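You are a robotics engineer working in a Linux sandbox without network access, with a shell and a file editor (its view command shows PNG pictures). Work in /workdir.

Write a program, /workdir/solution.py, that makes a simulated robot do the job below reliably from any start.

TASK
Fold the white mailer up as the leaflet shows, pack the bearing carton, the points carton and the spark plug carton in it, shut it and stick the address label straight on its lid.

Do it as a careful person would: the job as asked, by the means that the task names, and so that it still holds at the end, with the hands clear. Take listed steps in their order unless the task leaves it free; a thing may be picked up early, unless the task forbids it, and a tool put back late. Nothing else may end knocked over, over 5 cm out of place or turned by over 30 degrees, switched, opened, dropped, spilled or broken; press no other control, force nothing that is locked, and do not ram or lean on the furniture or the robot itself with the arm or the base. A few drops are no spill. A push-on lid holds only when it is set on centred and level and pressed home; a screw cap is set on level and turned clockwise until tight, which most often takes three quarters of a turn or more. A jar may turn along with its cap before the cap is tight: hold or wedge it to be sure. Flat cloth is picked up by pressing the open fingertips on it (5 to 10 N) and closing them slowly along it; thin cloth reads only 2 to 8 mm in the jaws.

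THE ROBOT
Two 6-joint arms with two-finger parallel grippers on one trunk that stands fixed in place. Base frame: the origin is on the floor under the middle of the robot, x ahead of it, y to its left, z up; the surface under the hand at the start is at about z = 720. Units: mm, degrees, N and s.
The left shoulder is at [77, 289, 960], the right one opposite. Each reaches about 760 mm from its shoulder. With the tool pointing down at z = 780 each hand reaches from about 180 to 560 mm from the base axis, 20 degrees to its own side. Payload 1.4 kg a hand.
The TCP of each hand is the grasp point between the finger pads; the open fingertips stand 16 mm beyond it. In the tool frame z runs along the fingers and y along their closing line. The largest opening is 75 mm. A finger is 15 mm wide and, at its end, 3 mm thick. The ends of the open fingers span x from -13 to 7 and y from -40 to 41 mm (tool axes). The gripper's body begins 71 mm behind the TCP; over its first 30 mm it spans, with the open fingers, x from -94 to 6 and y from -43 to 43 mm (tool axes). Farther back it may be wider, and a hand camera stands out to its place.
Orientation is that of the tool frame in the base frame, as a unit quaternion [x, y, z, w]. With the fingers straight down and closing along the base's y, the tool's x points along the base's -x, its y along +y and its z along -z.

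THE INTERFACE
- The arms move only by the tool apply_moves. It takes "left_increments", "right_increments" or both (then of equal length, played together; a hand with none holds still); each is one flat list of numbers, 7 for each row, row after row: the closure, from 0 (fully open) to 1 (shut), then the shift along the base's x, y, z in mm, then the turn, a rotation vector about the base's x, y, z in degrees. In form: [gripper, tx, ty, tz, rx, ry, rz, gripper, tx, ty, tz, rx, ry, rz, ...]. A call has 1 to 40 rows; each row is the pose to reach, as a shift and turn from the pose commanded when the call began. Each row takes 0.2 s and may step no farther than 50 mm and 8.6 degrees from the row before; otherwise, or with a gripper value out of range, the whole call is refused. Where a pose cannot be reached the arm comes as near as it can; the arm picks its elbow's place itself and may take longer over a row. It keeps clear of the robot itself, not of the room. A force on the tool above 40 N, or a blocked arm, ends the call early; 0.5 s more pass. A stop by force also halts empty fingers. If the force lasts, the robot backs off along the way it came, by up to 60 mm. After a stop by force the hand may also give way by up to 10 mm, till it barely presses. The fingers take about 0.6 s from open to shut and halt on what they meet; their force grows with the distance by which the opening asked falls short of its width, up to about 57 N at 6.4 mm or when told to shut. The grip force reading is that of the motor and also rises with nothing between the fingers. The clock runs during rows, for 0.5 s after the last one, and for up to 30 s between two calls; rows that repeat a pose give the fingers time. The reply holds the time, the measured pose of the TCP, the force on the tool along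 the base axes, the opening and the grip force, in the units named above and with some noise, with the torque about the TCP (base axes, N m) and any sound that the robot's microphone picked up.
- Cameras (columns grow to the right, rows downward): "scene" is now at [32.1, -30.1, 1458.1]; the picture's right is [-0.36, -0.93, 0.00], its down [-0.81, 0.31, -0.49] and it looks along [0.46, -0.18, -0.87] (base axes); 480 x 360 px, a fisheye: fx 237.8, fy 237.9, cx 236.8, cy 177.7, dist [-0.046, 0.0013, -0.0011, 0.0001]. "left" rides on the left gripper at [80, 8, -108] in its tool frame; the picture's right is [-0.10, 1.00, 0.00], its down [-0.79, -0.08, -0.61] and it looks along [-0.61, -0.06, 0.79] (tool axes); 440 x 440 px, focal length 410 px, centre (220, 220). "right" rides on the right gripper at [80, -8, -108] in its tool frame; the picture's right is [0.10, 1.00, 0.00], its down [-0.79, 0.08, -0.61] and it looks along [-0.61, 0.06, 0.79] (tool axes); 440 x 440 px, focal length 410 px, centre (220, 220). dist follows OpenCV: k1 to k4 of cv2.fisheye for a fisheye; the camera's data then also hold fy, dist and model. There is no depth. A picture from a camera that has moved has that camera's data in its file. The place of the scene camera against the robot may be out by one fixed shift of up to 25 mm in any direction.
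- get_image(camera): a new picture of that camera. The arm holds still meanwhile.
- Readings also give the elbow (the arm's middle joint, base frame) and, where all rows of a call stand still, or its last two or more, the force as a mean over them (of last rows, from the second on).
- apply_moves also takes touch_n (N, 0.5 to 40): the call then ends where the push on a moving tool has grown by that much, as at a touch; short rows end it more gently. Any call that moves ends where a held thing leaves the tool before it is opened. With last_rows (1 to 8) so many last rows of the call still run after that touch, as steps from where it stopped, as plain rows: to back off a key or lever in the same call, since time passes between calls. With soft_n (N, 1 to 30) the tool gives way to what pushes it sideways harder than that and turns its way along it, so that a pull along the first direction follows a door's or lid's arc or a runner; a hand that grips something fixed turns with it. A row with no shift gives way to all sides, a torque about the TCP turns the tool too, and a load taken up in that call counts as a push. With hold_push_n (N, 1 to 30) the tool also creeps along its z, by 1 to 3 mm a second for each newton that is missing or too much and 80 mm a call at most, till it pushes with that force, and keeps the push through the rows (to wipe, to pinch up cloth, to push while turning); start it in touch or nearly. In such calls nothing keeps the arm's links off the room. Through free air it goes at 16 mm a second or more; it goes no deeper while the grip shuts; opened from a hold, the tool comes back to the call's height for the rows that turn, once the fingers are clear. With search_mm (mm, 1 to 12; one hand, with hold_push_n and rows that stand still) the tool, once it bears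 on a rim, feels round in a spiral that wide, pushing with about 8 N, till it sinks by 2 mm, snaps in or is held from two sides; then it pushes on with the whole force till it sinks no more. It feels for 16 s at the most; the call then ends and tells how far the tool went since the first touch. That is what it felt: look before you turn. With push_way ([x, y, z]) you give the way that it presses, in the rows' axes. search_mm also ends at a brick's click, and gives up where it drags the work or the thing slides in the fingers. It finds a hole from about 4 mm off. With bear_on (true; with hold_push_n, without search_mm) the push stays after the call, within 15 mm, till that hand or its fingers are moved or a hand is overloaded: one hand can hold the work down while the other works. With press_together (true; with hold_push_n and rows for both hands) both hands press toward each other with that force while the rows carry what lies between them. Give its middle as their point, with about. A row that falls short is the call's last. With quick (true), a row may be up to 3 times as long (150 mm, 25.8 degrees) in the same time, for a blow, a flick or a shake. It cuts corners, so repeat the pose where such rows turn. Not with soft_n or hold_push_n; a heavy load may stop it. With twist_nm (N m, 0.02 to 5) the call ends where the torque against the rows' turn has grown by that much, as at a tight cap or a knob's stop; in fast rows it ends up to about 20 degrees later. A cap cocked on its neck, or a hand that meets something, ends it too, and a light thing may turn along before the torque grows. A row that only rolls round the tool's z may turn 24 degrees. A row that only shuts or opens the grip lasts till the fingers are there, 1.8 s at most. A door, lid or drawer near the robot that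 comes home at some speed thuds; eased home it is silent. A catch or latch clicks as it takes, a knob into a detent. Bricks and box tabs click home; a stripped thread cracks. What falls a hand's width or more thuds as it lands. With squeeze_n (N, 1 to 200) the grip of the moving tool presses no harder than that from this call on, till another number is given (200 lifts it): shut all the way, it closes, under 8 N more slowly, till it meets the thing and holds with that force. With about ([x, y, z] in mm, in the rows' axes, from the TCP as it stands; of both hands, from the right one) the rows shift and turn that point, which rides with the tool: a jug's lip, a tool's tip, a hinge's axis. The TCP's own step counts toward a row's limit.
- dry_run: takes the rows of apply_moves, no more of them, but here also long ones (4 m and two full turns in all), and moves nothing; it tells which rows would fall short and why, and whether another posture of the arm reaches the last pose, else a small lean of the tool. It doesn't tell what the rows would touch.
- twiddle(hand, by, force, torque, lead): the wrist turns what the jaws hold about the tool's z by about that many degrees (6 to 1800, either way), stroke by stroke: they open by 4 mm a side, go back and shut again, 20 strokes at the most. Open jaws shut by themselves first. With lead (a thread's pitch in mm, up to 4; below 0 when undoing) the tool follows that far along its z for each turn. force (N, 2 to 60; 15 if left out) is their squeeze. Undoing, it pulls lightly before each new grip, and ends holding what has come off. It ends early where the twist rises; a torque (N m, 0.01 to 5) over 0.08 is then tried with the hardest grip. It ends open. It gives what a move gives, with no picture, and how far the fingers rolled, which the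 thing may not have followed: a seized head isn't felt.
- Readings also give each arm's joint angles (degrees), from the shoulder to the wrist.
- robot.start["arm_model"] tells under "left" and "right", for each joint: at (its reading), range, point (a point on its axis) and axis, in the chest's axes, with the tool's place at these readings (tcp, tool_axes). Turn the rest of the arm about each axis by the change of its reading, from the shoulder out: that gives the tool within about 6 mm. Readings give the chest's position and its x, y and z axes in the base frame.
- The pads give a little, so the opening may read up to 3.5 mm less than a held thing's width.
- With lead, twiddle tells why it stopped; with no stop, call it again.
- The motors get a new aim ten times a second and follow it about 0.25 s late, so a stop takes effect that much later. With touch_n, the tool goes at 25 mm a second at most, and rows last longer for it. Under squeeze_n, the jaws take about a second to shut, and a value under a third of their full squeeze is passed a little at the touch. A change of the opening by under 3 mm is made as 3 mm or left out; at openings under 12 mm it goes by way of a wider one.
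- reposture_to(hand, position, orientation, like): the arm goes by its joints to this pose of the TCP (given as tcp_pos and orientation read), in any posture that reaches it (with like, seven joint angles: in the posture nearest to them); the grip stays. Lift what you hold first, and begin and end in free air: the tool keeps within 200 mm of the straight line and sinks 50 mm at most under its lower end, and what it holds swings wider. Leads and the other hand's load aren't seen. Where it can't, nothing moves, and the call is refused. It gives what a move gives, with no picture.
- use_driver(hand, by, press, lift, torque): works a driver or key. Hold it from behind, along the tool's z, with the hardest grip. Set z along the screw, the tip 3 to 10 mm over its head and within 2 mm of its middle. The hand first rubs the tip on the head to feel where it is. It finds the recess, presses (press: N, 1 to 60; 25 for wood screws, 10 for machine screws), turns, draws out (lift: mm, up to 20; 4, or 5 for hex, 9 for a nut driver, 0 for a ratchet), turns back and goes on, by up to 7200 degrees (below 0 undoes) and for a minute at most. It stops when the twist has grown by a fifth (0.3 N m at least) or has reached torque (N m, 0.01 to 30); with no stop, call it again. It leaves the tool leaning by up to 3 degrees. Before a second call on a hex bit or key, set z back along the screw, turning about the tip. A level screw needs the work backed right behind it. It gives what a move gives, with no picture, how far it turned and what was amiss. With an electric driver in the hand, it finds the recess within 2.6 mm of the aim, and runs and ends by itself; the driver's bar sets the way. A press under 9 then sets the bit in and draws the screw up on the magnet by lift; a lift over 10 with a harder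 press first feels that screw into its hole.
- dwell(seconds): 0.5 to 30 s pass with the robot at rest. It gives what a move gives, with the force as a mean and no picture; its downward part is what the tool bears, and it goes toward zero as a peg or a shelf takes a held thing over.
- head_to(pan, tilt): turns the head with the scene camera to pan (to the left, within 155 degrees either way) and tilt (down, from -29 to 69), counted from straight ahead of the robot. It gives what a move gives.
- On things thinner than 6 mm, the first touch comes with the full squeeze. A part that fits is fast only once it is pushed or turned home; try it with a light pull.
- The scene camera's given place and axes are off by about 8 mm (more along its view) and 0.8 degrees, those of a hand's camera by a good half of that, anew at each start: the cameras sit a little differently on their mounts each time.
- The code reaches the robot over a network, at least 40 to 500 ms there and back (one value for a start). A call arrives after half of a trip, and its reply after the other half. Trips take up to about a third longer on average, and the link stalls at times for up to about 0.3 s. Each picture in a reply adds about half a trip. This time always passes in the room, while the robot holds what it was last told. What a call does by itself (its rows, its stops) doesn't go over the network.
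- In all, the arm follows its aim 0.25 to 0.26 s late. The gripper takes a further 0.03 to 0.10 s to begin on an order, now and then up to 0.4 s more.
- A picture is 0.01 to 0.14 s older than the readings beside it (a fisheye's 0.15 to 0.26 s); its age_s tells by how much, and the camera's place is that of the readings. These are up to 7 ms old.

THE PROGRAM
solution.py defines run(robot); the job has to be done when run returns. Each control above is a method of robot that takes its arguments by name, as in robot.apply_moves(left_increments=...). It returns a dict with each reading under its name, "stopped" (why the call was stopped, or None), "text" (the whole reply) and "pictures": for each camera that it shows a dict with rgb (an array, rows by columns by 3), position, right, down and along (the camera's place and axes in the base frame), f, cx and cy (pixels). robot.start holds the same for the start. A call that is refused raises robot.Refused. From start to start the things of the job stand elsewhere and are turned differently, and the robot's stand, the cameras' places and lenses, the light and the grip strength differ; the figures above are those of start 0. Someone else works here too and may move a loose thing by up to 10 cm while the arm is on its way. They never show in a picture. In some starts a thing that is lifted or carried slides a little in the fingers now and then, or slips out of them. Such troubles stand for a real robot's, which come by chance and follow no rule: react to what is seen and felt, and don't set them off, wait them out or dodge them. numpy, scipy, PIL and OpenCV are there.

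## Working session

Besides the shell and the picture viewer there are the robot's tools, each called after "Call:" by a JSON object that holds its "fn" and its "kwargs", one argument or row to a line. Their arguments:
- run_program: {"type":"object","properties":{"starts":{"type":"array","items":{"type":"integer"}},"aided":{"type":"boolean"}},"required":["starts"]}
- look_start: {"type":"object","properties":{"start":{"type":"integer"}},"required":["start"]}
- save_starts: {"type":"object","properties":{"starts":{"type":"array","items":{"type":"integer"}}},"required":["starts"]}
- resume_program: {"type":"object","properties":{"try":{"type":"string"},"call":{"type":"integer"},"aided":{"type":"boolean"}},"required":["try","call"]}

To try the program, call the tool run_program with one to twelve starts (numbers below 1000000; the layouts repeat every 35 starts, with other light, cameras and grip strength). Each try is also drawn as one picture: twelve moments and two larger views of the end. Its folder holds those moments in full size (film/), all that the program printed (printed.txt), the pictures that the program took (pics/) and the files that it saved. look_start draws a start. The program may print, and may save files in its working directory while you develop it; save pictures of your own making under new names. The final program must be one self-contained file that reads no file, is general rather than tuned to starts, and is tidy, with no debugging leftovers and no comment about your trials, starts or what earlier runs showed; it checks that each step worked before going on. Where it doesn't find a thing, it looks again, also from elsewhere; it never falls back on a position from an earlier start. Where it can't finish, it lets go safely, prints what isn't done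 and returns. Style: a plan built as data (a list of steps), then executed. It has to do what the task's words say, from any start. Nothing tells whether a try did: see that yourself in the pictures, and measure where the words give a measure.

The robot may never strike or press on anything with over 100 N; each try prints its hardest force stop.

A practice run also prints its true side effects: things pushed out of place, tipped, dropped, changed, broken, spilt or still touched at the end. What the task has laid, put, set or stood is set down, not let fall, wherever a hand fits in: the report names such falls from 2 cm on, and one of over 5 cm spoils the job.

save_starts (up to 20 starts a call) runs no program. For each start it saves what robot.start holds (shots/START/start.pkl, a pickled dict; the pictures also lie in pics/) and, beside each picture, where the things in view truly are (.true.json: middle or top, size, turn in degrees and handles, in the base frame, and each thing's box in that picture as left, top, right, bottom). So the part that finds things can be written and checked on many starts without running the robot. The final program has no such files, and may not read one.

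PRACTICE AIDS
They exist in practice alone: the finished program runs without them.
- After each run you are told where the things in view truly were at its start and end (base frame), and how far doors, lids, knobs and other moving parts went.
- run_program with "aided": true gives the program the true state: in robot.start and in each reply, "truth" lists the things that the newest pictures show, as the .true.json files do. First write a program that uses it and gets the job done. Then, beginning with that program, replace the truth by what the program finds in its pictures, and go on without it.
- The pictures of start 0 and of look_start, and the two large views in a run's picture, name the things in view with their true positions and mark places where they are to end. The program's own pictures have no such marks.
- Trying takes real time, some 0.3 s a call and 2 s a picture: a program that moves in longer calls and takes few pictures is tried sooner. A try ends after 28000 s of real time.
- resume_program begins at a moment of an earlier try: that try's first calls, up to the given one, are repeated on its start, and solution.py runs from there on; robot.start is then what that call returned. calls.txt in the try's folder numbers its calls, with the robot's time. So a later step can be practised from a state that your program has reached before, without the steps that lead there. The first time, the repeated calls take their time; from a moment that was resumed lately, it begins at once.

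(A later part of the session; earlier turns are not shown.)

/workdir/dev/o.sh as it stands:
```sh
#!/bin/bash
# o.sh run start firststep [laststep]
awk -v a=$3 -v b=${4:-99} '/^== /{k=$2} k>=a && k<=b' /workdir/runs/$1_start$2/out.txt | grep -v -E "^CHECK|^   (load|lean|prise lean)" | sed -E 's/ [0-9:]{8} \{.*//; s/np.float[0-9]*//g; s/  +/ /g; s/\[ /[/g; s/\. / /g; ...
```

```bash
cd /workdir; cat src/e_place.py
```

```text
# ---------------------------------------------------------------- making room

def box(left, right, front, back):
    return [(left, front), (right, front), (right, back), (left, back)]


class Station:
    """Where the mailer lies for a stage of the work: as near to a handy place as may be, with room for all that it
    and the low parts of the hands sweep, and with the table under it up to front. The farther left it lies, the more
    it is turned."""

    def __init__(self, x, y, most_y, turn, card, hands, front=45):
        self.x, self.y, self.most_y, self.turn, self.card = x, y, most_y, turn, card
        self.rim = np.vstack([edge_points(polygon, 8)[0] for polygon in card + hands])
        self.front = [(-60, -front, 0), (60, -front, 0)]

    def yaw(self, y):
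        return -90 + self.turn * (y - self.y)

    def rating(self, job):
        """A function that tells how badly the mailer would lie at a frame."""
        room, inside = distance_to(job.clutter), distance_to(~job.table)

        def cost(frame):
            x, y = frame[:2, 3]
            lack, overhangs = max(0, 15 - room(apply(frame, self.rim)).min()), inside(apply(frame, self.front)).min() < 4
            return np.square([(x - self.x) / 12, (y - self.y) / 50, wrap(yaw_of(frame) - self.yaw(y)) / 4, lack / 2, 10 * overhangs]).sum()
        return cost

    def place(self, job):
        farthest = max(self.x, int(GRID[job.table][:, 0].min()) - self.front[0][1] + 16)
        return min((on_table(x, y, self.yaw(y) + skew) for x, y, skew in product(
            range(farthest, self.x - 55, -6), range(self.y - 60, self.most_y + 1, 10), (-4, 0, 4))), key=self.rating(job))

    def suits(self, job):
        """Whether the mailer lies well enough where it is."""
        cost, best = self.rating(job), self.place(job)
        return cost(job.frame) < cost(best) + 2 or max(np.divide(gap(best, job.frame), (9, 3))) < 1


NEAR = Station(368, 90, 180, 0.04, [BLANK], [], 25)
PRISING, FLAT = (Station(416, 20, 180, 0.12, [BLANK, box(-250, 250, -160, 70)], [box(0, 271, -135, 65)], front) for front in (114, 60))
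LEFT_SIDE = Station(415, 10, 180, 0.08, [box(-275, 233, -125, 125)], [])
RIGHT_SIDE = Station(395, 10, 240, 0.03, [box(-110, 275, -125, 125)], [box(0, 303, -171, 186), box(0, 360, -156, 96)])
SHUTTING = Station(440, 0, 120, 0.0, [box(-150, 150, -100, 100)], [box(0, 195, -100, 130)])
STATIONS = (NEAR, PRISING, FLAT, LEFT_SIDE, RIGHT_SIDE, SHUTTING)
PIVOT = shift(0, 60)            # the middle of the flat blank


def drag_route(job, target):
    """Poses of the flat blank, a stroke apart, that take it to target past the things that can't be moved."""
    room = distance_to(job.clutter | (GRID[..., 0] < 120))
    rim = edge_points(BLANK, 12)[0]
    frame_at = lambda p: on_table(*p) @ inv(PIVOT)
    clear = lambda p: room(apply(frame_at(p), rim)).min()
    start, end = (np.r_[(T @ PIVOT)[:2, 3], yaw_of(T)] for T in (job.frame, target))
    needed, turn, routes = min(20, clear(start) - 3, clear(end) - 3), wrap(end[2] - start[2]), []
    for yaw in start[2] + np.array([turn, turn - 360 * np.sign(turn)]):
        routes.append([start, np.r_[end[:2], yaw]])
        routes += [[start, np.r_[x, y, start[2]], np.r_[x, y, yaw], np.r_[end[:2], yaw]]
                   for x in range(400, 501, 20) for y in range(0, 261, 20)]
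    strokes = lambda a, b: max(np.linalg.norm((b - a)[:2]) / 110, abs(b - a)[2] / 45)
    for route in sorted(routes, key=lambda route: sum(map(strokes, route, route[1:])) + 0.01 * len(route)):
        legs = [(a, b) for a, b in zip(route, route[1:]) if strokes(a, b) > 0.12 or b is route[-1]]
        if all(clear(p) >= needed for a, b in legs for p in np.linspace(a, b, 2 + int(8 * strokes(a, b)))):
            return [frame_at(p) for a, b in legs for p in np.linspace(a, b, 2 + int(strokes(a, b)))[1:]]
    raise Failed("there is no room to turn the mailer")


def between_frames(A, B, count):
    """Frames of the mailer, evenly from A to B."""
    return [blend(A @ PIVOT, B @ PIVOT, s) @ inv(PIVOT) for s in np.linspace(0, 1, count)]


def wipe(job, paths, force):
    """Presses shut fingertips on something flat, and draws it along their paths."""
    for arm, path in paths.items():
        job.swing_to(arm, Way(shift(z=45) @ path[0], 0))
    job.rig.move({arm: [shift(z=6) @ path[0]] for arm, path in paths.items()})
    job.rig.settle(*paths, within=1.5, tries=2)
    pulling = lambda last, T, share: Way(T, push=force * (share * unit((T - last)[:3, 3] + 1e-6) - UP), loose=UP)
    job.rig.move({arm: [path[0], Way(push=-force * UP)] for arm, path in paths.items()}, 40)
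    job.rig.follow({arm: [pulling(*stretch, 0.54) for stretch in zip(path, path[1:])] + [pulling(*path[-2:], 0.43)] * 2
                    for arm, path in paths.items()}, most=0.43 * force, speed=60)
    #@ [brief(job,'dragged',a,'') for a in paths]
    job.rig.move({arm: [Way(push=-0.86 * force * UP), SLACK, shift(z=40) @ path[-1]] for arm, path in paths.items()})


def drag(job, target):
    """One stroke: both hands press on the flat blank and slide it to target."""
    frames = between_frames(job.frame, target, 3 + int(max(np.divide(gap(job.frame @ PIVOT, target @ PIVOT), (20, 8)))))
    middle, on_top = frames[len(frames) // 2], distance_to(~job.table)
    points = np.array([(x, y, CARD) for x in range(-140, 141, 10) for y in (range(-50, 111, 10) if job.angles else range(-100, 221, 10))
                       if cv2.pointPolygonTest(np.float32(BLANK), (x, y), True) > 13])
    points = points[np.minimum(on_top(apply(job.frame, points)), on_top(apply(target, points))) > 25]
    paths = {}
    for arm in job.arms:
        x, y, _ = (middle @ PIVOT)[:3, 3]
        astray = np.linalg.norm(apply(middle, points) - (np.clip(x, 350, 480), y + 145 * arm.side, TABLE), axis=1)
        cramped = np.maximum(350 - np.min([apply(T, points)[:, 0] for T in frames], 0), 0)
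        point = points[(astray + 3 * cramped).argmin()]
        paths[arm] = [shift(*apply(T, point)) @ heading(-5 * arm.side, 72, 180) for T in frames]
    wipe(job, paths, 7)
    job.frame = target


def shove(job, arm, target):
    """Slides the mailer by its standing front wall."""
    jaws = lambda height=0: shift(-35, -62, 36 + height) @ heading(0, 75, 180)
    job.swing(arm, Way(jaws(80), 40))
    job.confirm()
    job.move(arm, jaws(80), jaws())
    job.rig.settle(arm)
    job.rig.grip(arm, 0, 20)
    job.frame = target
    job.move(arm, jaws(), speed=50)
    job.rig.settle(arm)
    job.rig.grip(arm, 40)
    job.move(arm, jaws(80))


def bring(job, station):
    """Brings the mailer to a station, after taking the cartons out of its way and out of that of later stages."""
    for _ in range(16):
        job.park()
        job.locate()
        if job.angles.get("lid", 0) > 25:
            return
        flat, there, place = job.angles.get("front", 0) < 45, station.suits(job), station.place(job)
        route = [job.frame] + ([] if there else drag_route(job, place) if flat else [place])
        swept = [laid(T, polygon) for A, B in zip(route, route[1:] + route[-1:]) for T in between_frames(A, B, 8)
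                 for polygon in (station.card if there or not flat else [BLANK])]
        for later in STATIONS[STATIONS.index(station):]:
            swept += [laid(T, polygon) for T in [later.place(job)] for polygon in later.card]
        if clear_cartons(job, footprint(swept)):
            continue
        if there:
            return
        if flat:
            drag(job, route[1])
        else:
            shove(job, job.right if max(T[1, 3] for T in route) < 110 else job.left, place)
    raise Failed("the mailer doesn't get to its place")


# ---------------------------------------------------------------- the cartons

def reach_of(job, arm, grasp, width, obstacles):
    """How well a hand can come to a grasp: the least of its room to its limits and to the things round it."""
    room = arm.room(grasp, grasp @ shift(z=-70), shift(z=40) @ grasp)
    if room < 3:
        return room
    raised = shift(z=14) @ grasp
    return min(room, *(job.clearance(arm, arm.exact(T)[0], min(width + 24, OPEN), obstacles) for T in (raised, raised @ shift(z=-60))))


def packing_hand(job, carton, frame, obstacles):
    """The hand, and the carton's frame among its like turns, that serve best for packing it; and how well."""
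    arm = job.left if frame[1, 3] > 0 else job.right
    grasp, width = carton.packing_grasp
    reach, turn = max((reach_of(job, arm, frame @ rz(turn) @ grasp, width, obstacles), turn) for turn in carton.like_turns())
    return arm, frame @ rz(turn), reach


def close_look(job, arm, carton, grasp):
    """The carton's frame as the hand sees it: on its way to the grasp or, where things are in that view, from above."""
    view = copy(job.survey.tips[arm][0])
    things = job.things(carton)

    def hidden(pose):
        q, room = arm.exact(pose)
        view.pose = arm.camera(q, arm.errors)
        own = view.cover(carton.faces(carton.frame))
        return max((own & grown(view.cover(things), 6)).sum() / max(own.sum(), 1), 0.08) + 2 * (room < 3)

    above = [shift(*carton.frame[:3, 3] + 105 * UP) @ heading(azimuth, dip, 180) @ shift(10)
             for dip in (90, 105, 75) for azimuth in sorted(range(-90, 91, 30), key=abs)]
    job.swing_to(arm, Way(min([carton.frame @ grasp @ shift(z=-70)] + above, key=hidden), OPEN))
    job.rig.settle(arm, within=1.5, tries=2)
    view = job.look(arm)
    view.free = view.free * ~grown(view.cover(things), 3)
    seen = carton.find_at(view, carton.frame, 30, range(-24, 25, 6), 0.5)
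    #@ if not globals().get('MOCK'): print('   close look [%d]'%job.rig.robot.n,carton.name,seen is not None and ((seen-carton.frame)[:3,3],round(wrap(yaw_of(seen)-yaw_of(carton.frame)),1)),carton.note,'hid %.2f'%hidden(carton.frame @ grasp @ shift(z=-70)))
    if seen is None or max(np.divide(gap(seen, carton.frame), (28, 22))) > 1:
        raise Moved("the %s isn't where it was" % carton.name)
    return seen


def pick(job, arm, carton, grasp, width):
    """Takes a carton from the table, after a close look at it."""
    seen = close_look(job, arm, carton, grasp)
    if gap(arm.wanted, carton.frame @ grasp @ shift(z=-70))[0] > 5:
        job.swing_to(arm, seen @ grasp @ shift(z=-70))
    job.rig.move({arm: [Way(seen @ grasp @ shift(z=-35), min(width + 24, OPEN))]})
    job.rig.settle(arm)
    job.rig.move({arm: [seen @ grasp]}, 60)
    job.rig.settle(arm, tries=2)
    for squeeze in (11, 14, 17):
        #@ squeeze+=X.get('more',0)
        job.rig.grip(arm, 0, squeeze)
        job.rig.wait()
        #@ print('   gripped',squeeze,arm.opening,arm.grip_force)
        if arm.grip_force > 8:
            break
    check_held(arm, carton, width)
    job.held, arm.load = (arm, carton, grasp, width), max(carton.size) / 2
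    job.rig.move({arm: [shift(z=22) @ seen @ grasp]}, 60)


def check_held(arm, carton, width):
    if not width - 6 < arm.opening < width + 3:
        raise Failed("the %s isn't in the fingers" % carton.name)


def set_down(job, frame, leeway=14):
    """Sets the held carton down at frame, or on what lies up to leeway higher."""
    arm, carton, grasp, width = job.held
    job.rig.move({arm: [shift(z=7) @ frame @ grasp]}, 60)
    job.rig.wait()
    if (arm.tip - arm.wanted)[2, 3] < 6:
        job.rig.settle(arm)
    check_held(arm, carton, width)
    job.rig.move({arm: [shift(z=-2.5) @ frame @ grasp]}, 30)
    #@ print('   set down',(arm.tip - arm.wanted)[:3, 3])
    if (arm.tip - arm.wanted)[2, 3] > leeway:
        raise Failed("the %s doesn't get down" % carton.name)
    job.rig.grip(arm, width + 7)
    carton.frame, job.held, arm.load = frame, None, 0


def put_down(job, frame):
    """Carries the held carton low over the table to frame, and leaves it there."""
    arm, carton, grasp, width = job.held
    job.swing_to(arm, shift(z=22) @ frame @ grasp)
    set_down(job, frame)
    job.rig.move({arm: [Way(width=min(width + 24, OPEN)), shift(z=50) @ frame @ grasp]})


def free_places(job, carton, swept):
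    """Frames for a carton, the handiest first, that are clear of the swept cells and suit the packing grasp."""
    obstacles = job.obstacles(carton)
    others = footprint(laid(c.frame, rectangle(*c.size[:2])) for c in job.cartons if c is not carton)
    rim = edge_points(rectangle(*carton.size[:2]), 10)[0]
    limits = [(distance_to(cells), least) for cells, least in ((swept, 40), (job.clutter, 45), (others, 45), (~job.table, 22))]
    here = carton.frame[:3, 3]
    side = 1 if here[1] > 0 else -1
    spots = [(x, y, yaw) for x in range(260, 661, 20) for y in range(-600, 641, 20) for yaw in range(-40, 41, 20)]
    cost = lambda x, y, yaw: (0.4 * np.hypot(x - here[0], y - here[1]) + np.hypot(x - 420, y - 330 * side)
                              + abs(yaw - np.degrees(np.arctan2(y - 300 * side, x - 60))))
    places = (on_table(*spot) for spot in sorted(spots, key=lambda spot: cost(*spot)))
    places = (T for T in places if all(room(apply(T, rim)).min() > least for room, least in limits))
    places = islice((T for T in places if packing_hand(job, carton, T, obstacles)[2] > 8), 12)
    return [place @ rz(turn) for place in places for turn in carton.like_turns()]


def round_mailer(job):
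    return footprint(laid(job.frame, polygon) for polygon in SHUTTING.card)


def put_back(job):
    """After a setback: sets the carton that is in the fingers down on the table again."""
    arm, carton, grasp, width = job.held
    check_held(arm, carton, width)
    job.rig.move({arm: [shift(z=max(TABLE + 90 - arm.wanted[2, 3], 0)) @ arm.wanted]}, 60)
    job.locate()
    obstacles = job.obstacles(carton)
    for place in free_places(job, carton, round_mailer(job) | footprint(laid(*face) for face in mailer_faces(job.frame, job.angles))):
        if reach_of(job, arm, place @ grasp, width, obstacles) > 5:
            return put_down(job, place)


def good_grasps(job, carton, frame, obstacles):
    """The grasps of a carton at frame that a hand comes to with room to spare: merit, hand, grasp and width."""
    for arm, turn, dip, roll, ahead in product(job.arms, range(0, 360, 90), (90, 70, 55, 45), (0, 180), (0, -0.25)):
        grasp, width = carton.grasp(dip, ahead, turn, roll)
        reach = reach_of(job, arm, frame @ grasp, width, obstacles) if width < 65 else 0
        if reach > 6:
            yield min(reach, 12) + dip / 50 + 8 * ahead - width / 20 + arm.side * np.sign(frame[1, 3]), arm, grasp, width


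def slide(job, carton, obstacles):
    """Draws a carton that no grasp reaches, with shut fingertips on its top, to where one does."""
    arm, rim = job.left if carton.frame[1, 3] > 0 else job.right, edge_points(rectangle(*carton.size[:2]), 10)[0]
    room = distance_to(job.clutter | ~job.table | footprint(laid(*face) for face in job.things(carton)))
    clear = lambda step: room(apply(carton.frame @ shift(*step), rim)).min()
    moves = [distance * np.array([cos(a), sin(a)]) for distance in (50, 80, 110, 140) for a in range(0, 360, 15)
             if max(carton.size[2] * np.abs([cos(a), sin(a)]) / carton.size[:2]) < 0.72]
    moves = [step for step in moves if all(clear(s * step) >= min(clear(0 * step) - 2, 8) for s in np.linspace(0.2, 1, 9))]
    merits = [max(good_grasps(job, carton, carton.frame @ shift(*step), obstacles), default=(0,), key=lambda grasp: grasp[0])[0]
              - np.linalg.norm(step) / 50 for step in moves]
    touches = [rz(-yaw_of(carton.frame)) @ shift(z=carton.size[2]) @ heading(azimuth, dip, roll)
               for dip in (75, 60, 45, 35) for azimuth in sorted(range(-120, 121, 15), key=abs) for roll in (180, 0, 90, 270)]
    for k in np.argsort(merits)[::-1][:4]:
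        reach = lambda touch: min(12, *(reach_of(job, arm, carton.frame @ shift(*s * moves[k]) @ touch, 0, obstacles) for s in (0, 1)))
        touch = max(touches, key=reach)
        #@ print('   slide',carton.name,carton.frame[:2,3],'->',(carton.frame@shift(*moves[k]))[:2,3],round(merits[k],1),round(reach(touch),1),(carton.frame@touch)[:3,2].round(2),(carton.frame@touch)[:3,0].round(2))
        if reach(touch) > 4:
            seen = close_look(job, arm, carton, touch)
            wipe(job, {arm: [seen @ shift(*s * moves[k]) @ touch for s in np.linspace(0, 1, 7)]}, 5)
            carton.frame = seen @ shift(*moves[k])
            job.park(arm)
            carton.frame = job.find(carton.find, carton.name)
            return
    raise Failed("the %s is out of reach" % carton.name)


def move_aside(job, carton, swept):
    """Sets a carton down clear of the swept cells, and turned as the packing grasp needs."""
    obstacles = job.obstacles(carton)
    for _ in range(4):
        grasps = sorted(good_grasps(job, carton, carton.frame, obstacles), key=lambda option: -option[0])
        for (_, arm, grasp, width), place in product(grasps[:12], free_places(job, carton, swept) if grasps else []):
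            if reach_of(job, arm, place @ grasp, width, obstacles) > 5:
                #@ print('   aside',carton.name,carton.frame[:2,3],round(yaw_of(carton.frame)),'->',place[:2,3],round(yaw_of(place)),arm.name,round(_),width)
                pick(job, arm, carton, grasp, width)
                return put_down(job, place)
        slide(job, carton, obstacles)
    raise Failed("there is no free place for the " + carton.name)


def clear_cartons(job, swept):
    """Moves one carton that lies in or at the swept cells, if there is one; tells whether it did."""
    room = distance_to(swept)
    for carton in job.cartons:
        carton.frame = job.find(carton.find, carton.name)
    for carton in job.cartons:
        if room(laid(carton.frame, rectangle(*carton.size[:2]))).min() < 14:
            move_aside(job, carton, swept)
            return True
    return False


def is_packed(job, carton):
    job.locate()
    packed = carton.coloured(job.look(), footprint([laid(job.frame, box(-85, 85, -55, 55))]))[0] > 0.12
    if packed:
        job.cartons.remove(carton)
    return packed


def pack(job, carton):
    carton.frame = job.find(carton.find, carton.name)
    arm, frame, reach = packing_hand(job, carton, carton.frame, job.obstacles(carton))
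    if reach < 5:
        move_aside(job, carton, round_mailer(job))
        arm, frame, reach = packing_hand(job, carton, carton.frame, job.obstacles(carton))
    grasp, width = carton.packing_grasp
    carton.frame = frame
    pick(job, arm, carton, grasp, width)
    over = lambda x, y, z: job.frame @ shift(x, y, z) @ rz(90) @ grasp
    (x, y), beside = carton.slot, -175 * arm.side
    job.swing_to(arm, over(beside, -35, 25))
    job.locate()
    check_held(arm, carton, width)
    job.rig.move({arm: [over(beside, -35, 76), over(x, min(y, 0), 76)]}, 100)
    job.confirm(keep=6)
    job.rig.move({arm: [over(x, y, 70)]}, 100)
    job.rig.settle(arm, within=1.5, tries=2)
    set_down(job, job.frame @ shift(x, y, CARD) @ rz(90), 30)
    #@ brief(job,'set',arm,arm.name)
    job.rig.move({arm: [over(x, y, 66), over(x, min(y, 0), 76), over(beside, -35, 90)]}, 100)
    job.stand_off(arm)
```

```bash
cd /workdir; sed -n '/^class Carton/,/^def find_label/p' src/c_see.py; cat src/b_box.py; ls runs/109_start47 | grep -v '^v_' | head -40
```

```text
class Carton:
    """One of the things to pack: its size, the test of its colour, its place in the mailer, and how it is held for that."""

    def __init__(self, name, size, colour, slot, dip, ahead):
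        self.name, self.size, self.colour, self.slot = name, size, colour, slot
        self.frame = None           # its x runs along the faces that are gripped for packing
        self.packing_grasp = self.grasp(dip, ahead)

    def grasp(self, dip, ahead, turn=0, roll=180):
        """The fingertips' pose in the carton's frame, a share of its length ahead of its middle, and its width there."""
        length, width = np.roll(self.size[:2], turn // 90)
        return rz(turn) @ shift(ahead * length, 0, self.size[2] / 2 - 1) @ heading(0, dip, roll), width

    def like_turns(self):
        """The turns that leave the carton's shape as it is."""
        return range(0, 360, 90 if self.size[0] == self.size[1] else 180)

    def faces(self, frame):
        return cuboid(frame, self.size)

    def coloured(self, view, where):
        """How much of this carton's colour shows at its best place among some cells of the map, and that place."""
        colour = self.colour(view) * view.free * (view.light > 0.2)
        return peak(blur(view.plan(colour, self.size[2]), 2.5) * where)

    def find(self, view, where):
        """The carton's frame on the table, or None."""
        score, place = self.coloured(view, where)
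        return self.find_at(view, on_table(*place[:2], 0), max(self.size) / 2 + 8, range(0, 180, 10)) if score > 0.12 else None

    def find_at(self, view, frame, reach, yaws, rise=0.01):
        """The carton's frame if it lies within some reach and turn of the given one, or None."""
        frame, share = fit_place(view, view.foreign, self.faces, seek(view, [(view.foreign, self.faces)], frame, reach, yaws, 2.5), rise)
        place = view.cover(self.faces(frame)) * view.free
        #@ self.note=round(share,2),round(float((place * self.colour(view)).sum()/max(place.sum(),1)),2)
        return frame if share > 0.5 and (place * self.colour(view)).sum() > 0.1 * place.sum() else None


def is_blue(view):
    return view.blue - view.red > 1.05


def is_red(view):
    return view.red > 0.27


def is_yellow(view):
    return (view.blue < -0.3) & (view.red < 0.15)


def list_cartons():
    return [Carton("bearing carton", (52, 52, 18), is_blue, (-22, 28), 48, -0.1),
            Carton("points carton", (40, 60, 20), is_red, (-22, -26), 65, 0.18),
            Carton("spark plug carton", (88, 24, 24), is_yellow, (41, 2), 58, 0)]


def find_label(view, where):
# ---------------------------------------------------------------- the mailer

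def mirrored(half):
    return list(half) + [(-x, y) for x, y in half[::-1] if x]


def flipped(outline, sx=1, sy=1):
    return [(sx * x, sy * y) for x, y in outline[::sx * sy]]


def list_panels():
    """Each panel of the flat blank: its parent, a point of its crease, the way it runs from there, its outline."""
    panels = {
        "floor": (None, None, None, mirrored([(103.3, -61.5), (103.3, 61.5)])),
        "front": ("floor", (0, -61.5), (0, -1), mirrored(
            [(0, -111.5), (4, -112.3), (7.2, -114.5), (9.3, -118), (10, -122.3), (99.8, -122.3), (99.8, -61.5)])),
        "back": ("floor", (0, 61.5), (0, 1), mirrored([(99.8, 61.5), (99.8, 122.4)])),
        "lid": ("back", (0, 122.4), (0, 1), mirrored([(92, 122.4), (92, 242.4)])),
        "tuck": ("lid", (0, 242.4), (0, 1), mirrored(
            [(87.8, 242.4), (87.8, 277), (86.3, 283.5), (82, 290), (76, 294.8), (68, 297.3)]))}
    ear = [(99.8, 64.3), (153.7, 64.3), (157.6, 68), (157.6, 104.2), (133, 118.4), (99.8, 120.7)]
    for side, s in (("left", -1), ("right", 1)):
        for name, parent, x, outline in (
                ("front ear", "front", 99.8, flipped(ear, 1, -1)), ("back ear", "back", 99.8, ear),
                ("outer", "floor", 103.3, [(103.3, -63.3), (164.3, -63.3), (164.3, 63.3), (103.3, 63.3)]),
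                ("top", side + " outer", 164.3, [(164.3, -59), (171.1, -59), (171.1, 59), (164.3, 59)]),
                ("inner", side + " top", 171.1, [(171.1, -59), (230.3, -56), (230.3, 56), (171.1, 59)]),
                ("wing", "lid", 92, [(92, 123.5), (97, 123.5), (101, 126.7), (109, 130.6), (115.3, 135.3), (121.7, 141.5),
                                     (133.6, 157), (144.2, 176), (144.2, 217.7), (92, 235.8)])):
            panels[side + " " + name] = parent, (s * x, 0), (s, 0), flipped(outline, s)
    return panels


PANELS = list_panels()


def flat_crease(name):
    """A frame on a panel's crease in the flat blank: x runs out along the panel, z to the mailer's inside."""
    _, point, way, _ = PANELS[name]
    return shift(*point, CARD / 2) @ rz(np.degrees(np.arctan2(way[1], way[0])))


def folded(name, angles):
    """The pose that takes a panel's points from the flat blank to their place with the creases at these angles."""
    if PANELS[name][0] is None:
        return np.eye(4)
    return crease(name, angles) @ ry(-angles.get(name, 0.0)) @ inv(flat_crease(name))


def crease(name, angles):
    """Where that frame of a panel's crease is with the other creases at these angles."""
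    return folded(PANELS[name][0], angles) @ flat_crease(name)


calls.txt
ck_s0.pkl
ck_s1.pkl
ck_s10.pkl
ck_s11.pkl
ck_s12.pkl
ck_s13.pkl
ck_s2.pkl
ck_s3.pkl
ck_s4.pkl
ck_s5.pkl
ck_s6.pkl
ck_s7.pkl
ck_s8.pkl
ck_s9.pkl
film
film.png
log.txt
map_295.png
map_5.png
map_69.png
moves.txt
out.txt
pics
printed.txt
s_1072_set_left.png
s_1105_trouble_scene.png
s_1106_trouble_left.png
s_1107_trouble_right.png
s_1141_trouble_scene.png
s_1142_trouble_left.png
s_1143_trouble_right.png
s_1164_trouble_scene.png
s_1165_trouble_left.png
s_1166_trouble_right.png
s_1200_trouble_scene.png
s_1201_trouble_left.png
s_1202_trouble_right.png
s_1236_trouble_scene.png
s_1237_trouble_left.png
```

```bash
cd /workdir; for s in 49 139; do W=200 dev/o.sh 109 $s 14 | head -8; done; grep -h -A1 "close look.*points" runs/109_start*/out.txt | cut -c1-150; awk '$1>=1080 && $1<=1108' runs/109_start47/moves.txt | cut -c1-220 | head -40
```

```text
== 14 pack the points carton
[1264] at [436 -1] -89.4 share 0.94 err [9.1 -1.6 -0.4]
 close look [1270] points carton (array([0.4, 3.6, 0.1]), (1.1)) ((0.98), 0.4) hid 0.08
 gripped 11 19.6 7.8
 gripped 14 19.3 14.5
Trouble as I tried to pack the points carton: the points carton isn't in the fingers.
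[1294] trouble r [475.4 -170.7 9.1] F[0.7 0.7 -0.1] w19 | RinW=89 Rlidwing=0 RWtop=90 | [427, 1, 721] yaw -89 tilt 0
[1306] at [436 -1] -89.4 share 0.94 err [9.1 -1.6 -0.4]
== 14 pack the points carton
[1193] at [439 -0] -90.2 share 0.95 err [-10.3 -1.2 -0.2]
 close look [1200] points carton (array([0.4, 4.2, 0.1]), (-1.4)) ((0.93), 0.47) hid 0.08
 gripped 11 19.2 13.5
Trouble as I tried to pack the points carton: the points carton isn't in the fingers.
[1221] trouble r [353.7 -167.5 9.8] F[0 0 0.1] w19 | bW=90 fW=90 lid=-3 RinW=89 Rlidwing=0 RWtop=90 | [449, 1, 721] yaw -90 tilt 0
[1233] at [439 0] -90.2 share 0.93 err [-10.3 -1 -0.2]
[1233] at [439 0] -90.2 share 0.93 err [-10.3 -0.9 -0.2]
   close look [123] points carton (array([-2.6,  1. ,  0.8]), np.float64(-1.0)) (np.float64(1.0), 0.57) hid 0.08
   gripped 11 0.0 0.0
--
   close look [796] points carton (array([-3.9,  3.5,  0.4]), np.float64(1.7)) (np.float64(1.0), 0.52) hid 0.08
   gripped 11 39.1 11.5
--
   close look [1105] points carton (array([-5.8,  5. , -1.1]), np.float64(-1.4)) (np.float64(0.98), 0.56) hid 0.08
   gripped 11 59.1 11.8
--
   close look [1200] points carton (array([0.4, 4.2, 0.1]), np.float64(-1.4)) (np.float64(0.93), 0.47) hid 0.08
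   gripped 11 19.2 13.5
--
   close look [1240] points carton False (np.float64(0.23), 0.65) hid 0.08
Trouble as I tried to pack the points carton: the points carton isn't where it was.
--
   close look [1263] points carton False (np.float64(0.18), 0.66) hid 0.08
Trouble as I tried to pack the points carton: the points carton isn't where it was.
--
   close look [1286] points carton False (np.float64(0.22), 0.64) hid 0.08
Trouble as I tried to pack the points carton: the points carton isn't where it was.
--
   close look [1309] points carton False (np.float64(0.24), 0.65) hid 0.08
Trouble as I tried to pack the points carton: the points carton isn't where it was.
--
   close look [1332] points carton False (np.float64(0.24), 0.65) hid 0.08
Trouble as I tried to pack the points carton: the points carton isn't where it was.
--
   close look [1086] points carton (array([-2.8,  6.6,  1. ]), np.float64(-3.7)) (np.float64(0.98), 0.41) hid 0.08
   gripped 11 19.5 10.9
--
   close look [1162] points carton False (np.float64(0.34), 0.72) hid 0.08
Trouble as I tried to pack the points carton: the points carton isn't where it was.
--
   close look [827] points carton False (np.float64(0.2), 0.17) hid 0.08
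Trouble as I tried to fold the right ears in: the points carton isn't where it was.
--
   close look [1120] points carton (array([2.3, 1.9, 1.4]), np.float64(0.5)) (np.float64(0.97), 0.49) hid 0.08
   gripped 11 39.2 10.0
--
   close look [1157] points carton (array([-3.4, -1.7,  0.8]), np.float64(0.1)) (np.float64(1.0), 0.49) hid 0.08
   gripped 11 58.9 9.9
--
   close look [1270] points carton (array([0.4, 3.6, 0.1]), np.float64(1.1)) (np.float64(0.98), 0.4) hid 0.08
   gripped 11 19.6 7.8
--
   close look [1313] points carton False (np.float64(0.26), 0.63) hid 0.08
Trouble as I tried to pack the points carton: the points carton isn't where it was.
--
   close look [1336] points carton False (np.float64(0.28), 0.64) hid 0.08
Trouble as I tried to pack the points carton: the points carton isn't where it was.
--
   close look [1359] points carton False (np.float64(0.26), 0.63) hid 0.08
Trouble as I tried to pack the points carton: the points carton isn't where it was.
--
   close look [1382] points carton False (np.float64(0.23), 0.62) hid 0.08
Trouble as I tried to pack the points carton: the points carton isn't where it was.
--
   close look [1405] points carton False (np.float64(0.29), 0.66) hid 0.08
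Trouble as I tried to pack the points carton: the points carton isn't where it was.
--
   close look [115] points carton (array([ 0.8, -0.9,  1.7]), np.float64(-4.8)) (np.float64(1.0), 0.57) hid 0.08
   gripped 11 39.1 11.8
--
   close look [1128] points carton (array([-4.9,  2.4,  0.1]), np.float64(0.7)) (np.float64(1.0), 0.5) hid 0.08
   gripped 11 58.9 13.6
--
   close look [119] points carton (array([-4. ,  1.4,  0. ]), np.float64(-0.5)) (np.float64(0.95), 0.54) hid 0.08
   gripped 11 39.1 10.9
--
   close look [1171] points carton (array([-5.9,  4.3,  1. ]), np.float64(-2.5)) (np.float64(1.0), 0.42) hid 0.08
   gripped 11 58.9 11.0
--
   close look [1158] points carton (array([-2.7, -0.5, -0.5]), np.float64(-3.0)) (np.float64(0.98), 0.47) hid 0.08
   gripped 11 59.0 9.5
--
   close look [1151] points carton (array([-2.1, -1.3,  1.4]), np.float64(-2.3)) (np.float64(1.0), 0.44) hid 0.27
   gripped 11 58.8 12.1
--
   close look [1188] points carton (array([2.4, 0.1, 0.4]), np.float64(0.4)) (np.float64(1.0), 0.43) hid 0.08
   gripped 11 58.8 13.1
--
   close look [832] points carton (array([-1.4,  2.8,  1.6]), np.float64(3.4)) (np.float64(0.94), 0.54) hid 0.08
   gripped 11 38.9 11.8
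--
   close look [1151] points carton (array([-2.7,  0.7,  1.7]), np.float64(0.3)) (np.float64(1.0), 0.48) hid 0.08
   gripped 11 58.8 11.3
--
   close look [1056] points carton (array([0.9, 1.9, 0.6]), np.float64(-0.0)) (np.float64(1.0), 0.47) hid 0.08
   gripped 11 59.1 10.7
--
   close look [73] points carton (array([-2.,  3., -0.]), np.float64(-2.0)) (np.float64(0.9), 0.49) hid 0.08
   gripped 11 39.1 13.3
--
   close look [1202] points carton (array([-4.9,  5.7,  0.8]), np.float64(-1.4)) (np.float64(0.98), 0.48) hid 0.08
   gripped 11 58.9 10.9
1080 r want[ 310. -149.   72.] miss[  3. -10.  -7.] push[0. 0. 0.] w75 g0 dq[ 2. -2. -0. -0.  2.  2.]
1087 r want[ 312. -140.   42.] miss[  4. -11. -11.] push[0. 0. 0.] w75 g0 dq[ 1. -1.  0.  0.  1.  2.]
1096 r want[ 321. -129.   10.] miss[ -2. -11.  -6.] push[0. 0. 0.] w75 g0 dq[ 1.  0. -1. -2.  1.  0.]
1108 l want[-501. -211.  214.] miss[ 0. -3.  1.] push[0. 0. 0.] w59 g0 dq[ 0.  1. -0. -0.  1. -0.]
```

```bash
cd /workdir; cat src/b_arm.py
```

```text
# ---------------------------------------------------------------- arms

JOINT_RANGE = np.array([[-148, 173], [-88, 118], [28, 175], [-88, 88], [2, 178], [-118, 118]], float)
FRICTION = np.array([0.28, 1.08, 0.68, 0.6, 0.62, 0.62])     # how far each joint trails its aim
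STIFFNESS = np.array([80.0, 80.0, 80.0, 10.0, 10.0, 10.0])   # N m / rad
YIELD = 0.6                                                  # the share of the sag that a push causes too
OPEN = 75.0
TIP = shift(1, 0, 16)                                        # between the fingertips, from the TCP
FLANGE = shift(166.3, 0, -44) @ ry(90)
MOST_GIVE = 112.0                                            # an arm that gives way farther counts as blocked
MOST_LEAN = 25.0                                             # off a wanted pose that is out of reach
HAND = ((1, 2, 11, 6), (-2, 3, 0, 10), (-8, 6, -15, 16), (-14, 13, -38, 21), (-48, 13, -46, 20),     # x, y, z, radius
        (-14, 28, -71, 27), (-44, 28, -71, 27), (-75, 28, -71, 27), (-44, 0, -105, 33), (-44, 0, -135, 33), (-44, 0, -170, 36),
        (10, 0, -123, 11), (32, 0, -123, 11), (54, 0, -123, 11), (88, 8, -118, 21))

# What an arm's readings are off by, and how far that may be: joint zeros, sag under the arm's own
# weight, the place and lean of its foot, and the seat of its camera.
ZERO, SAG, FOOT, MOUNT, GEAR = slice(0, 6), slice(6, 12), slice(12, 18), slice(18, 24), slice(24, 30)
ARM_MEAN = np.r_[np.zeros(6), 0, 0.07, 0.15, 1.0, 2.0, 0.5, np.zeros(4), -1.0, 0, np.zeros(12)]
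ARM_SPREAD = np.r_[1.5, 1.5, 1.5, 3, 3, 3, 0.01, 0.05, 0.15, 0.5, 0.8, 0.5, 8, 5, 4, 0.5, 0.6, 0.01,
                   6, 4, 8, 0.6, 0.6, 0.6, 0.4, 0.2, 0.3, 0.3, 0.5, 0.1]


def chain(side, q):
    """The TCP's pose, and a point on each joint's axis and that axis, for the joint angles q."""
    links = ((shift(60, 300 * side, 960), 2, -side, q[0]), (shift(20), 1, 1, q[1]),
             (shift(z=264), 1, 1, q[2] - 90), (shift(245, 0, 60), 1, 1, q[3]),
             (shift(74), 2, side, q[4] - 90), (np.eye(4), 0, -side, q[5]))
    T, points, axes = np.eye(4), [], []
    for link, axis, sign, angle in links:
        T = T @ link @ turn(axis, sign * angle)
        points.append(T[:3, 3])
        axes.append(sign * T[:3, axis])
    return T @ FLANGE, np.array(points), np.array(axes)


def joints_for(side, T):
    """The joint angles for a TCP pose, and the room left to the nearest limit (below 0: out of reach)."""
    wrist = apply(T, [-44, 0, -166.3]) - [60, 300 * side, 960]
    swing = np.degrees(np.arctan2(wrist[1], wrist[0]))
    z, wrist = rotate(rz(-swing), [T[:3, 2], wrist])
    q5 = 90 + side * np.degrees(np.arcsin(np.clip(z[1], -1, 1)))
    pitch = wrap(np.degrees(np.arctan2(-z[2], z[0])) - 90) + 90
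    x, y = wrist[0] - 20 - 74 * cos(pitch), wrist[2] + 74 * sin(pitch)
    upper, fore, span = 264.0, np.hypot(245, 60), np.hypot(x, y)
    bend = np.arccos(np.clip((span ** 2 - upper ** 2 - fore ** 2) / (2 * upper * fore), -1, 1))
    q2 = np.degrees(np.arctan2(x, y) - np.arctan2(fore * np.sin(bend), upper + fore * np.cos(bend)))
    q3 = np.degrees(bend + np.arctan2(60, 245))
    roll = inv(rz(swing) @ ry(pitch) @ rz(side * (q5 - 90))) @ T @ ry(-90)
    q = np.array([-side * swing, q2, q3, pitch - q2 - q3 + 90, q5,
                  -side * np.degrees(np.arctan2(roll[2, 1], roll[1, 1]))])
    return q, min((q - JOINT_RANGE[:, 0]).min(), (JOINT_RANGE[:, 1] - q).min(), upper + fore - span)


def off_deck(side, q):
    """The room that the wrist, the camera and the open fingers have to the deck that stands out from the robot's trunk."""
    (x, _, z), *parts = apply(chain(side, q)[0], [(-44, 0, -166.3), (95, 0, -118), *product((-86, 0), (-58, 58), [-52])])
    return np.array([max(x - 205, z - 975), *(max(x - 176, z - 920, 790 - z) for x, _, z in parts)]) / 2


def pose_of(position, *axes):
    T = shift(*position)
    u, _, v = np.linalg.svd(np.array(axes, float).T)
    T[:3, :3] = u @ v
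    return T


class Arm:
    """One arm: its readings, what it was last told, and where its fingertips truly are."""

    def __init__(self, name, reply):
        self.name, self.side = name, 1 if name == "left" else -1
        self.errors = ARM_MEAN.copy()
        self.read(reply)
        picture = reply["pictures"][name]
        self.lens = inv(chain(self.side, self.q)[0]) @ pose_of(
            picture["position"], picture["right"], picture["down"], picture["along"])
        self.aim = self.q.copy()        # the joint angles last commanded
        self.lead = np.zeros(6)         # the part of the aim that overcomes the joints' friction
        self.goal = self.q.copy()       # the readings wanted
        self.push = np.zeros(6)         # the force and the torque (N mm) wanted at the fingertips
        self.extra = np.zeros(3)        # the part of that force that keeps them on their path
        self.width = min(self.opening, OPEN)
        self.load = 0.0                 # how far what it holds stands out from the fingertips
        self.adrift = False             # whether a row that fell short has left the aim unsure

    def read(self, reply):
        if self.name + "_joint angles" in reply:
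            self.q = np.delete(np.array(reply[self.name + "_joint angles"], float), 2)
            self.opening = reply[self.name + "_opening"]
            self.grip_force = reply[self.name + "_finger_force"]
            self.force = np.array(reply.get(self.name + "_mean force", reply[self.name + "_force"]), float)

    def bent(self, q, errors):
        """How far the links stand from the readings q."""
        T, points, axes = chain(self.side, q)
        weights = ((8.0, apply(T, [-35, 0, -120]), 6), (10.0, (points[2] + points[3]) / 2, 3), (5.0, points[3], 3))
        load = sum((np.arange(6) < reach) * (axes * np.cross(at - points, -newtons * UP)).sum(1)
                   for newtons, at, reach in weights) / 1000
        return errors[ZERO] + errors[SAG] * load + errors[GEAR] * (q - [30, 25, 90, 50, 90, 0]) / 60

    def foot(self, errors):
        shoulder = shift(60, 300 * self.side, 960)
        return shoulder @ nudge(errors[FOOT]) @ inv(shoulder)

    def tcp(self, q, errors):
        return self.foot(errors) @ chain(self.side, q + self.bent(q, errors))[0]

    def camera(self, q, errors):
        return self.tcp(q, errors) @ self.lens @ nudge(errors[MOUNT])

    def tip_at(self, q):
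        return self.tcp(q, self.errors) @ TIP

    @property
    def tip(self):
        torque = np.radians(self.aim - self.lead - self.q) * STIFFNESS
        return self.tip_at(self.q - YIELD * self.errors[SAG] * torque)

    @property
    def wanted(self):
        return self.tip_at(self.goal)

    def exact(self, tip):
        """The readings at which the fingertips truly have this pose, and the room left to the limits and the trunk."""
        true, room = joints_for(self.side, inv(self.foot(self.errors)) @ tip @ inv(TIP))
        q = true - self.bent(true - self.errors[ZERO], self.errors)
        q = true - self.bent(q, self.errors)
        return q, min(room, (q - JOINT_RANGE[:, 0]).min(), (JOINT_RANGE[:, 1] - q).min(), *off_deck(self.side, q))

    def room(self, *tips):
        return min(self.exact(tip)[1] for tip in tips)

    def solve(self, tip, push=np.zeros(6)):
        """The readings that bring the fingertips to this pose or, with the least lean, to its place."""
        q, room = self.exact(tip)
        give = self.give(q, push)
        low, high = JOINT_RANGE[:, 0] + 3 - np.minimum(give, 0), JOINT_RANGE[:, 1] - 3 - np.maximum(give, 0)
        on_deck = lambda q: np.minimum(off_deck(self.side, q + give) - 3, 0)
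        if room > 3 and (low < q).all() and (q < high).all() and not on_deck(q).any():
            return q

        def misses(q):
            T = self.tip_at(q)
            return np.r_[(T - tip)[:3, 3], 0.15 * rotvec(T @ inv(tip)), on_deck(q)]

        fit = least_squares(misses, np.clip(q, low + 0.1, high - 0.1), bounds=(low, high), ftol=1e-3, max_nfev=15)
        if np.linalg.norm(fit.fun) > 0.15 * MOST_LEAN:
            raise Failed("the %s hand can't reach %s" % (self.name, tip[:3, 3].round()))
        #@ LEANS.append((self.name,np.linalg.norm(fit.fun)/0.15))
        return fit.x

    def body(self, q, width):
        """Balls that cover the arm and its hand: their middles and radii."""
        T, points, axes = chain(self.side, q + self.bent(q, self.errors))
        hand = np.array([(x, y * s + width / 2 * s * (z > -60), z, r) for x, y, z, r in HAND for s in (-1, 1)])
        fore = points[3] - points[2]
        crook = points[2] + 0.057 * fore + 0.231 * np.cross(fore, axes[2])
        links = [np.linspace((*a, r), (*b, r), count) for a, b, r, count in (
            (points[1], points[2], 42, 8), (crook, points[3], 38, 9), (points[3], points[4], 38, 3),
            (points[4], points[4] + 66 * self.side * axes[4], 38, 3))]
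        balls = np.vstack([np.c_[apply(T, hand[:, :3]), hand[:, 3]], *links])
        return apply(self.foot(self.errors), balls[:, :3]), balls[:, 3]

    def give(self, q, push):
        """How far the joints' aim has to lie beyond q for the fingertips to push with this force and torque."""
        T, points, axes = chain(self.side, q)
        torque = (axes * (np.cross((T @ TIP)[:3, 3] - points, push[:3]) + push[3:])).sum(1) / 1000
        return np.degrees(torque / STIFFNESS) + YIELD * self.errors[SAG] * torque

    def stride(self, begin, end):
        return gap(chain(self.side, begin)[0], chain(self.side, end)[0])

    def increments(self, rows):
        """Rows of (joint aims, opening) as apply_moves takes them."""
        origin, flat = chain(self.side, self.aim)[0], []
        for aim, width in rows:
            T = chain(self.side, aim)[0]
            flat += [1 - width / OPEN, *(T[:3, 3] - origin[:3, 3]), *rotvec(T @ inv(origin))]
        return [float(v) for v in flat]

    def fall_short(self, before, report):
        """A row that is out of reach leaves the aim on the way to it from the row before. Gives the distance left."""
        missing = np.array(re.search(r"short by ([\d.]+) mm and ([\d.]+)", report).groups(), float)
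        share = missing @ (1, 3) / max(np.dot(self.stride(before, self.aim), (1, 3)), 1e-6)
        self.aim, self.adrift = self.aim + min(share, 1) * (before - self.aim), True
        return missing @ (1, 3)

    def softness(self):
        """How far the fingertips give way, in mm for each newton, as a 3 x 3 matrix."""
        return np.array([self.tip_at(self.goal + self.give(self.goal, push))[:3, 3] - self.wanted[:3, 3]
                         for push in np.eye(6)[:3]]).T


class Way:
    """A stretch of one hand's motion: where it ends, and its opening and push there.

    Along the direction loose, Rig.follow lets the push alone rule.
    """

    def __init__(self, tip=None, width=None, push=None, joints=None, loose=(0, 0, 0)):
        self.tip, self.width, self.joints, self.loose = tip, width, joints, np.array(loose, float)
        self.push = None if push is None else np.r_[push, np.zeros(6 - len(push))]

    def placed(self, frame, side):
        """This Way, given in frame, in the base frame; for side -1 its mirror image."""
        T = frame @ np.diag([side, 1, 1, 1])
        tip = None if self.tip is None else T @ self.tip @ np.diag([1, side, 1, 1])
        push = None if self.push is None else np.r_[rotate(T, self.push[:3]), side * rotate(T, self.push[3:])]
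        return Way(tip, self.width, push, self.joints, rotate(T, self.loose))


def as_way(step):
    return step if isinstance(step, Way) else Way(step)


SLACK = Way(push=(0, 0, 0))


class Rig:
    """The robot's two arms, moved so that the true fingertips follow given paths."""

    def __init__(self, robot):
        self.robot = robot
        self.left, self.right = Arm("left", robot.start), Arm("right", robot.start)
        self.arms = (self.left, self.right)
        self.heard, self.calls = "", 0
        self.jolts = []                 # the counts of calls at the last stops by force

    def call(self, control, **arguments):
        self.calls += 1
        reply = getattr(self.robot, control)(**arguments)
        for arm in self.arms:
            arm.read(reply)
        self.heard += str(reply.get("heard") or "")
        return reply

    def wait(self, seconds=0.5):
        self.resume(self.call("dwell", seconds=seconds)["stopped"])

    def send(self, aims, **options):
        """Plays rows of (joint aims, opening) for one or both arms."""
        arms, rows = list(aims), list(zip(*aims.values()))
        while rows:
            played = [(0, [(arm.aim, arm.width) for arm in arms])]          # each with the count of rows done by then
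            for number, row in enumerate(rows):
                last = played[-1][1]
                size = max(max(np.divide(arm.stride(a[0], b[0]), (45, 7.5))) for arm, a, b in zip(arms, last, row))
                played += [(number + (s == 1), [(a[0] + s * (b[0] - a[0]), b[1]) for a, b in zip(last, row)])
                           for s in np.linspace(0, 1, int(size) + 2)[1:]]
            played = played[:41]
            reply = self.call("apply_moves", **options, **{
                arm.name + "_increments": arm.increments([row[k] for _, row in played[1:]]) for k, arm in enumerate(arms)})
            short = {arm: reply[key] for arm in arms for key in reply if key.startswith(arm.name + " hand out of reach")}
            ended = re.search(r"row (\d+)", reply["stopped"] or "".join(short.values()))
            played = played[:1 + int(ended.group(1))] if ended else played
            for arm, end in zip(arms, played[-1][1]):
                arm.aim, arm.width = end
            self.resume(reply["stopped"])
            for arm, report in () if reply["stopped"] else short.items():
                if arm.fall_short(played[-2][1][arms.index(arm)][0], report) > (60 if arm.push.any() else 22):
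                    raise Failed("a pose is out of reach: " + report)
            rows = rows[max(played[-1][0], bool(short)):]

    def resume(self, stop):
        """A stop makes both arms slack. After a passing jolt, they take up their aims again, gently."""
        if stop:
            #@ print('   stop dev',*[(a.name[0],a.aim-a.q,np.round(gap(a.tip_at(a.aim),a.tip_at(a.q))),a.q.round()) for a in self.arms])
            aims = {arm: [(q, arm.width) for q in np.linspace(arm.q, arm.aim, 8)[1:]] for arm in self.arms}
            for arm in self.arms:
                arm.aim, arm.adrift = arm.q.copy(), False
            if "left the tool" not in stop:
                self.jolts = [call for call in self.jolts if call > self.calls - 8] + [self.calls]
                if "blocked" in stop or len(self.jolts) > 2:
                    raise Failed("a move was cut short: " + stop)
            self.send(aims)

    def anchor(self, arm):
        """Gives a free hand its pose outright, so that its aim is sure again."""
        T = chain(arm.side, arm.goal)[0]
        self.call("reposture_to", hand=arm.name, position=T[:3, 3].tolist(), like=np.insert(arm.goal, 2, 0).tolist(),
                  orientation=Rotation.from_matrix(T[:3, :3]).as_quat().tolist())
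        arm.aim, arm.lead, arm.adrift = arm.goal, np.zeros(6), False

    def grip(self, arm, width, squeeze=200):
        self.send({arm: [(arm.aim, width)]}, squeeze_n=squeeze)
        self.wait()

    def move(self, paths, speed=120.0, **options):
        """Moves one or both hands through lists of Ways, stretch by stretch in step."""
        paths = {arm: list(map(as_way, ways)) for arm, ways in paths.items()}
        aims = {arm: [] for arm in paths}
        state = {arm: (arm.goal, arm.width, arm.push, arm.lead) for arm in paths}
        for k in range(max(map(len, paths.values()))):
            ways = {arm: ways[k] if k < len(ways) else Way() for arm, ways in paths.items()}
            count = max(self.rows_for(arm, state[arm], way, speed) for arm, way in ways.items())
            for arm, way in ways.items():
                q0, width0, push0, lead = state[arm]
                width = width0 if way.width is None else way.width
                push = push0 if way.push is None else way.push
                q, begin = q0, arm.tip_at(q0)
                notches = max(1, abs(width - width0) // 3.2)            # the jaws make no smaller steps
                for s in np.arange(1, count + 1) / count:
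                    last, pushing = q, push0 + s * (push - push0)
                    if way.joints is not None:
                        q = q0 + s * (way.joints - q0)
                    else:
                        q = arm.solve(begin if way.tip is None else blend(begin, way.tip, s), pushing)
                    lead, give = np.clip(lead + 12 * (q - last), -FRICTION, FRICTION), arm.give(q, pushing)
                    #@ LOADS.append((arm.name,round(np.abs(give[3:]).max(),1),round(np.abs(give[:3]).max(),1)))
                    aims[arm].append((q + lead + give, width0 + np.floor(s * notches) / notches * (width - width0)))
                state[arm] = q, width, push, lead
        for arm in paths:
            arm.goal, _, arm.push, arm.lead = state[arm]
            arm.extra = arm.extra * arm.push.any()
        self.send(aims, **options)

    def follow(self, paths, most=6.0, speed=80.0, **options):
        """As move, but with up to so many newtons more, where the work holds the fingertips off their path."""
        for k in range(max(map(len, paths.values()))):
            step = {}
            for arm, ways in paths.items():
                way = as_way(ways[min(k, len(ways) - 1)])
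                firm = np.eye(3) - np.outer(way.loose, way.loose)
                extra = firm @ (arm.extra + 0.8 * np.linalg.solve(
                    firm @ arm.softness() @ firm + np.eye(3), (arm.wanted - arm.tip)[:3, 3]))
                arm.extra = extra * min(1.0, most / max(np.linalg.norm(extra), 1e-6))
                step[arm] = [Way(way.tip, way.width, np.r_[arm.extra, 0, 0, 0] + (0 if way.push is None else way.push))]
            self.move(step, speed, **options)

    @staticmethod
    def rows_for(arm, state, way, speed):
        q0, width, push, _ = state
        begin = arm.tip_at(q0)
        end = way.tip if way.tip is not None else begin if way.joints is None else arm.tip_at(way.joints)
        distance, angle = gap(begin, end)
        swing = np.abs(arm.exact(end)[0] - q0).max()
        rows = max(distance / (0.2 * speed), max(angle, swing) / min(0.05 * speed, 5.0))
        if way.joints is not None:
            rows = max(rows, np.abs(way.joints - q0)[:3].sum() / (0.025 * speed))
        if way.width is not None:
            rows = max(rows, abs(way.width - width) / (0.4 * speed))
        if way.push is not None:
            rows = max(rows, np.linalg.norm((way.push - push) / [2, 2, 2, 150, 150, 150]))
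        return max(1, int(np.ceil(rows)))

    def settle(self, *arms, within=0.8, tries=4):
        """Trims the aim of free hands till the readings are the wanted ones."""
        for _ in range(tries):
            self.wait()
            aims = {}
            for arm in arms:
                distance, angle = gap(arm.tip, arm.wanted)
                if distance > within or angle > within:
                    miss = arm.goal - arm.q
                    onward = np.sign(miss) == np.sign(arm.lead)
                    trimmed = np.where(onward, arm.lead + miss, np.sign(miss) * 0.85 * FRICTION)
                    arm.lead = np.where(np.abs(miss) > 0.12, np.clip(trimmed, -3, 3), arm.lead)
                    aims[arm] = [(arm.goal + arm.lead + arm.give(arm.goal, arm.push), arm.width)]
            if not aims:
                return
            self.send(aims)
```

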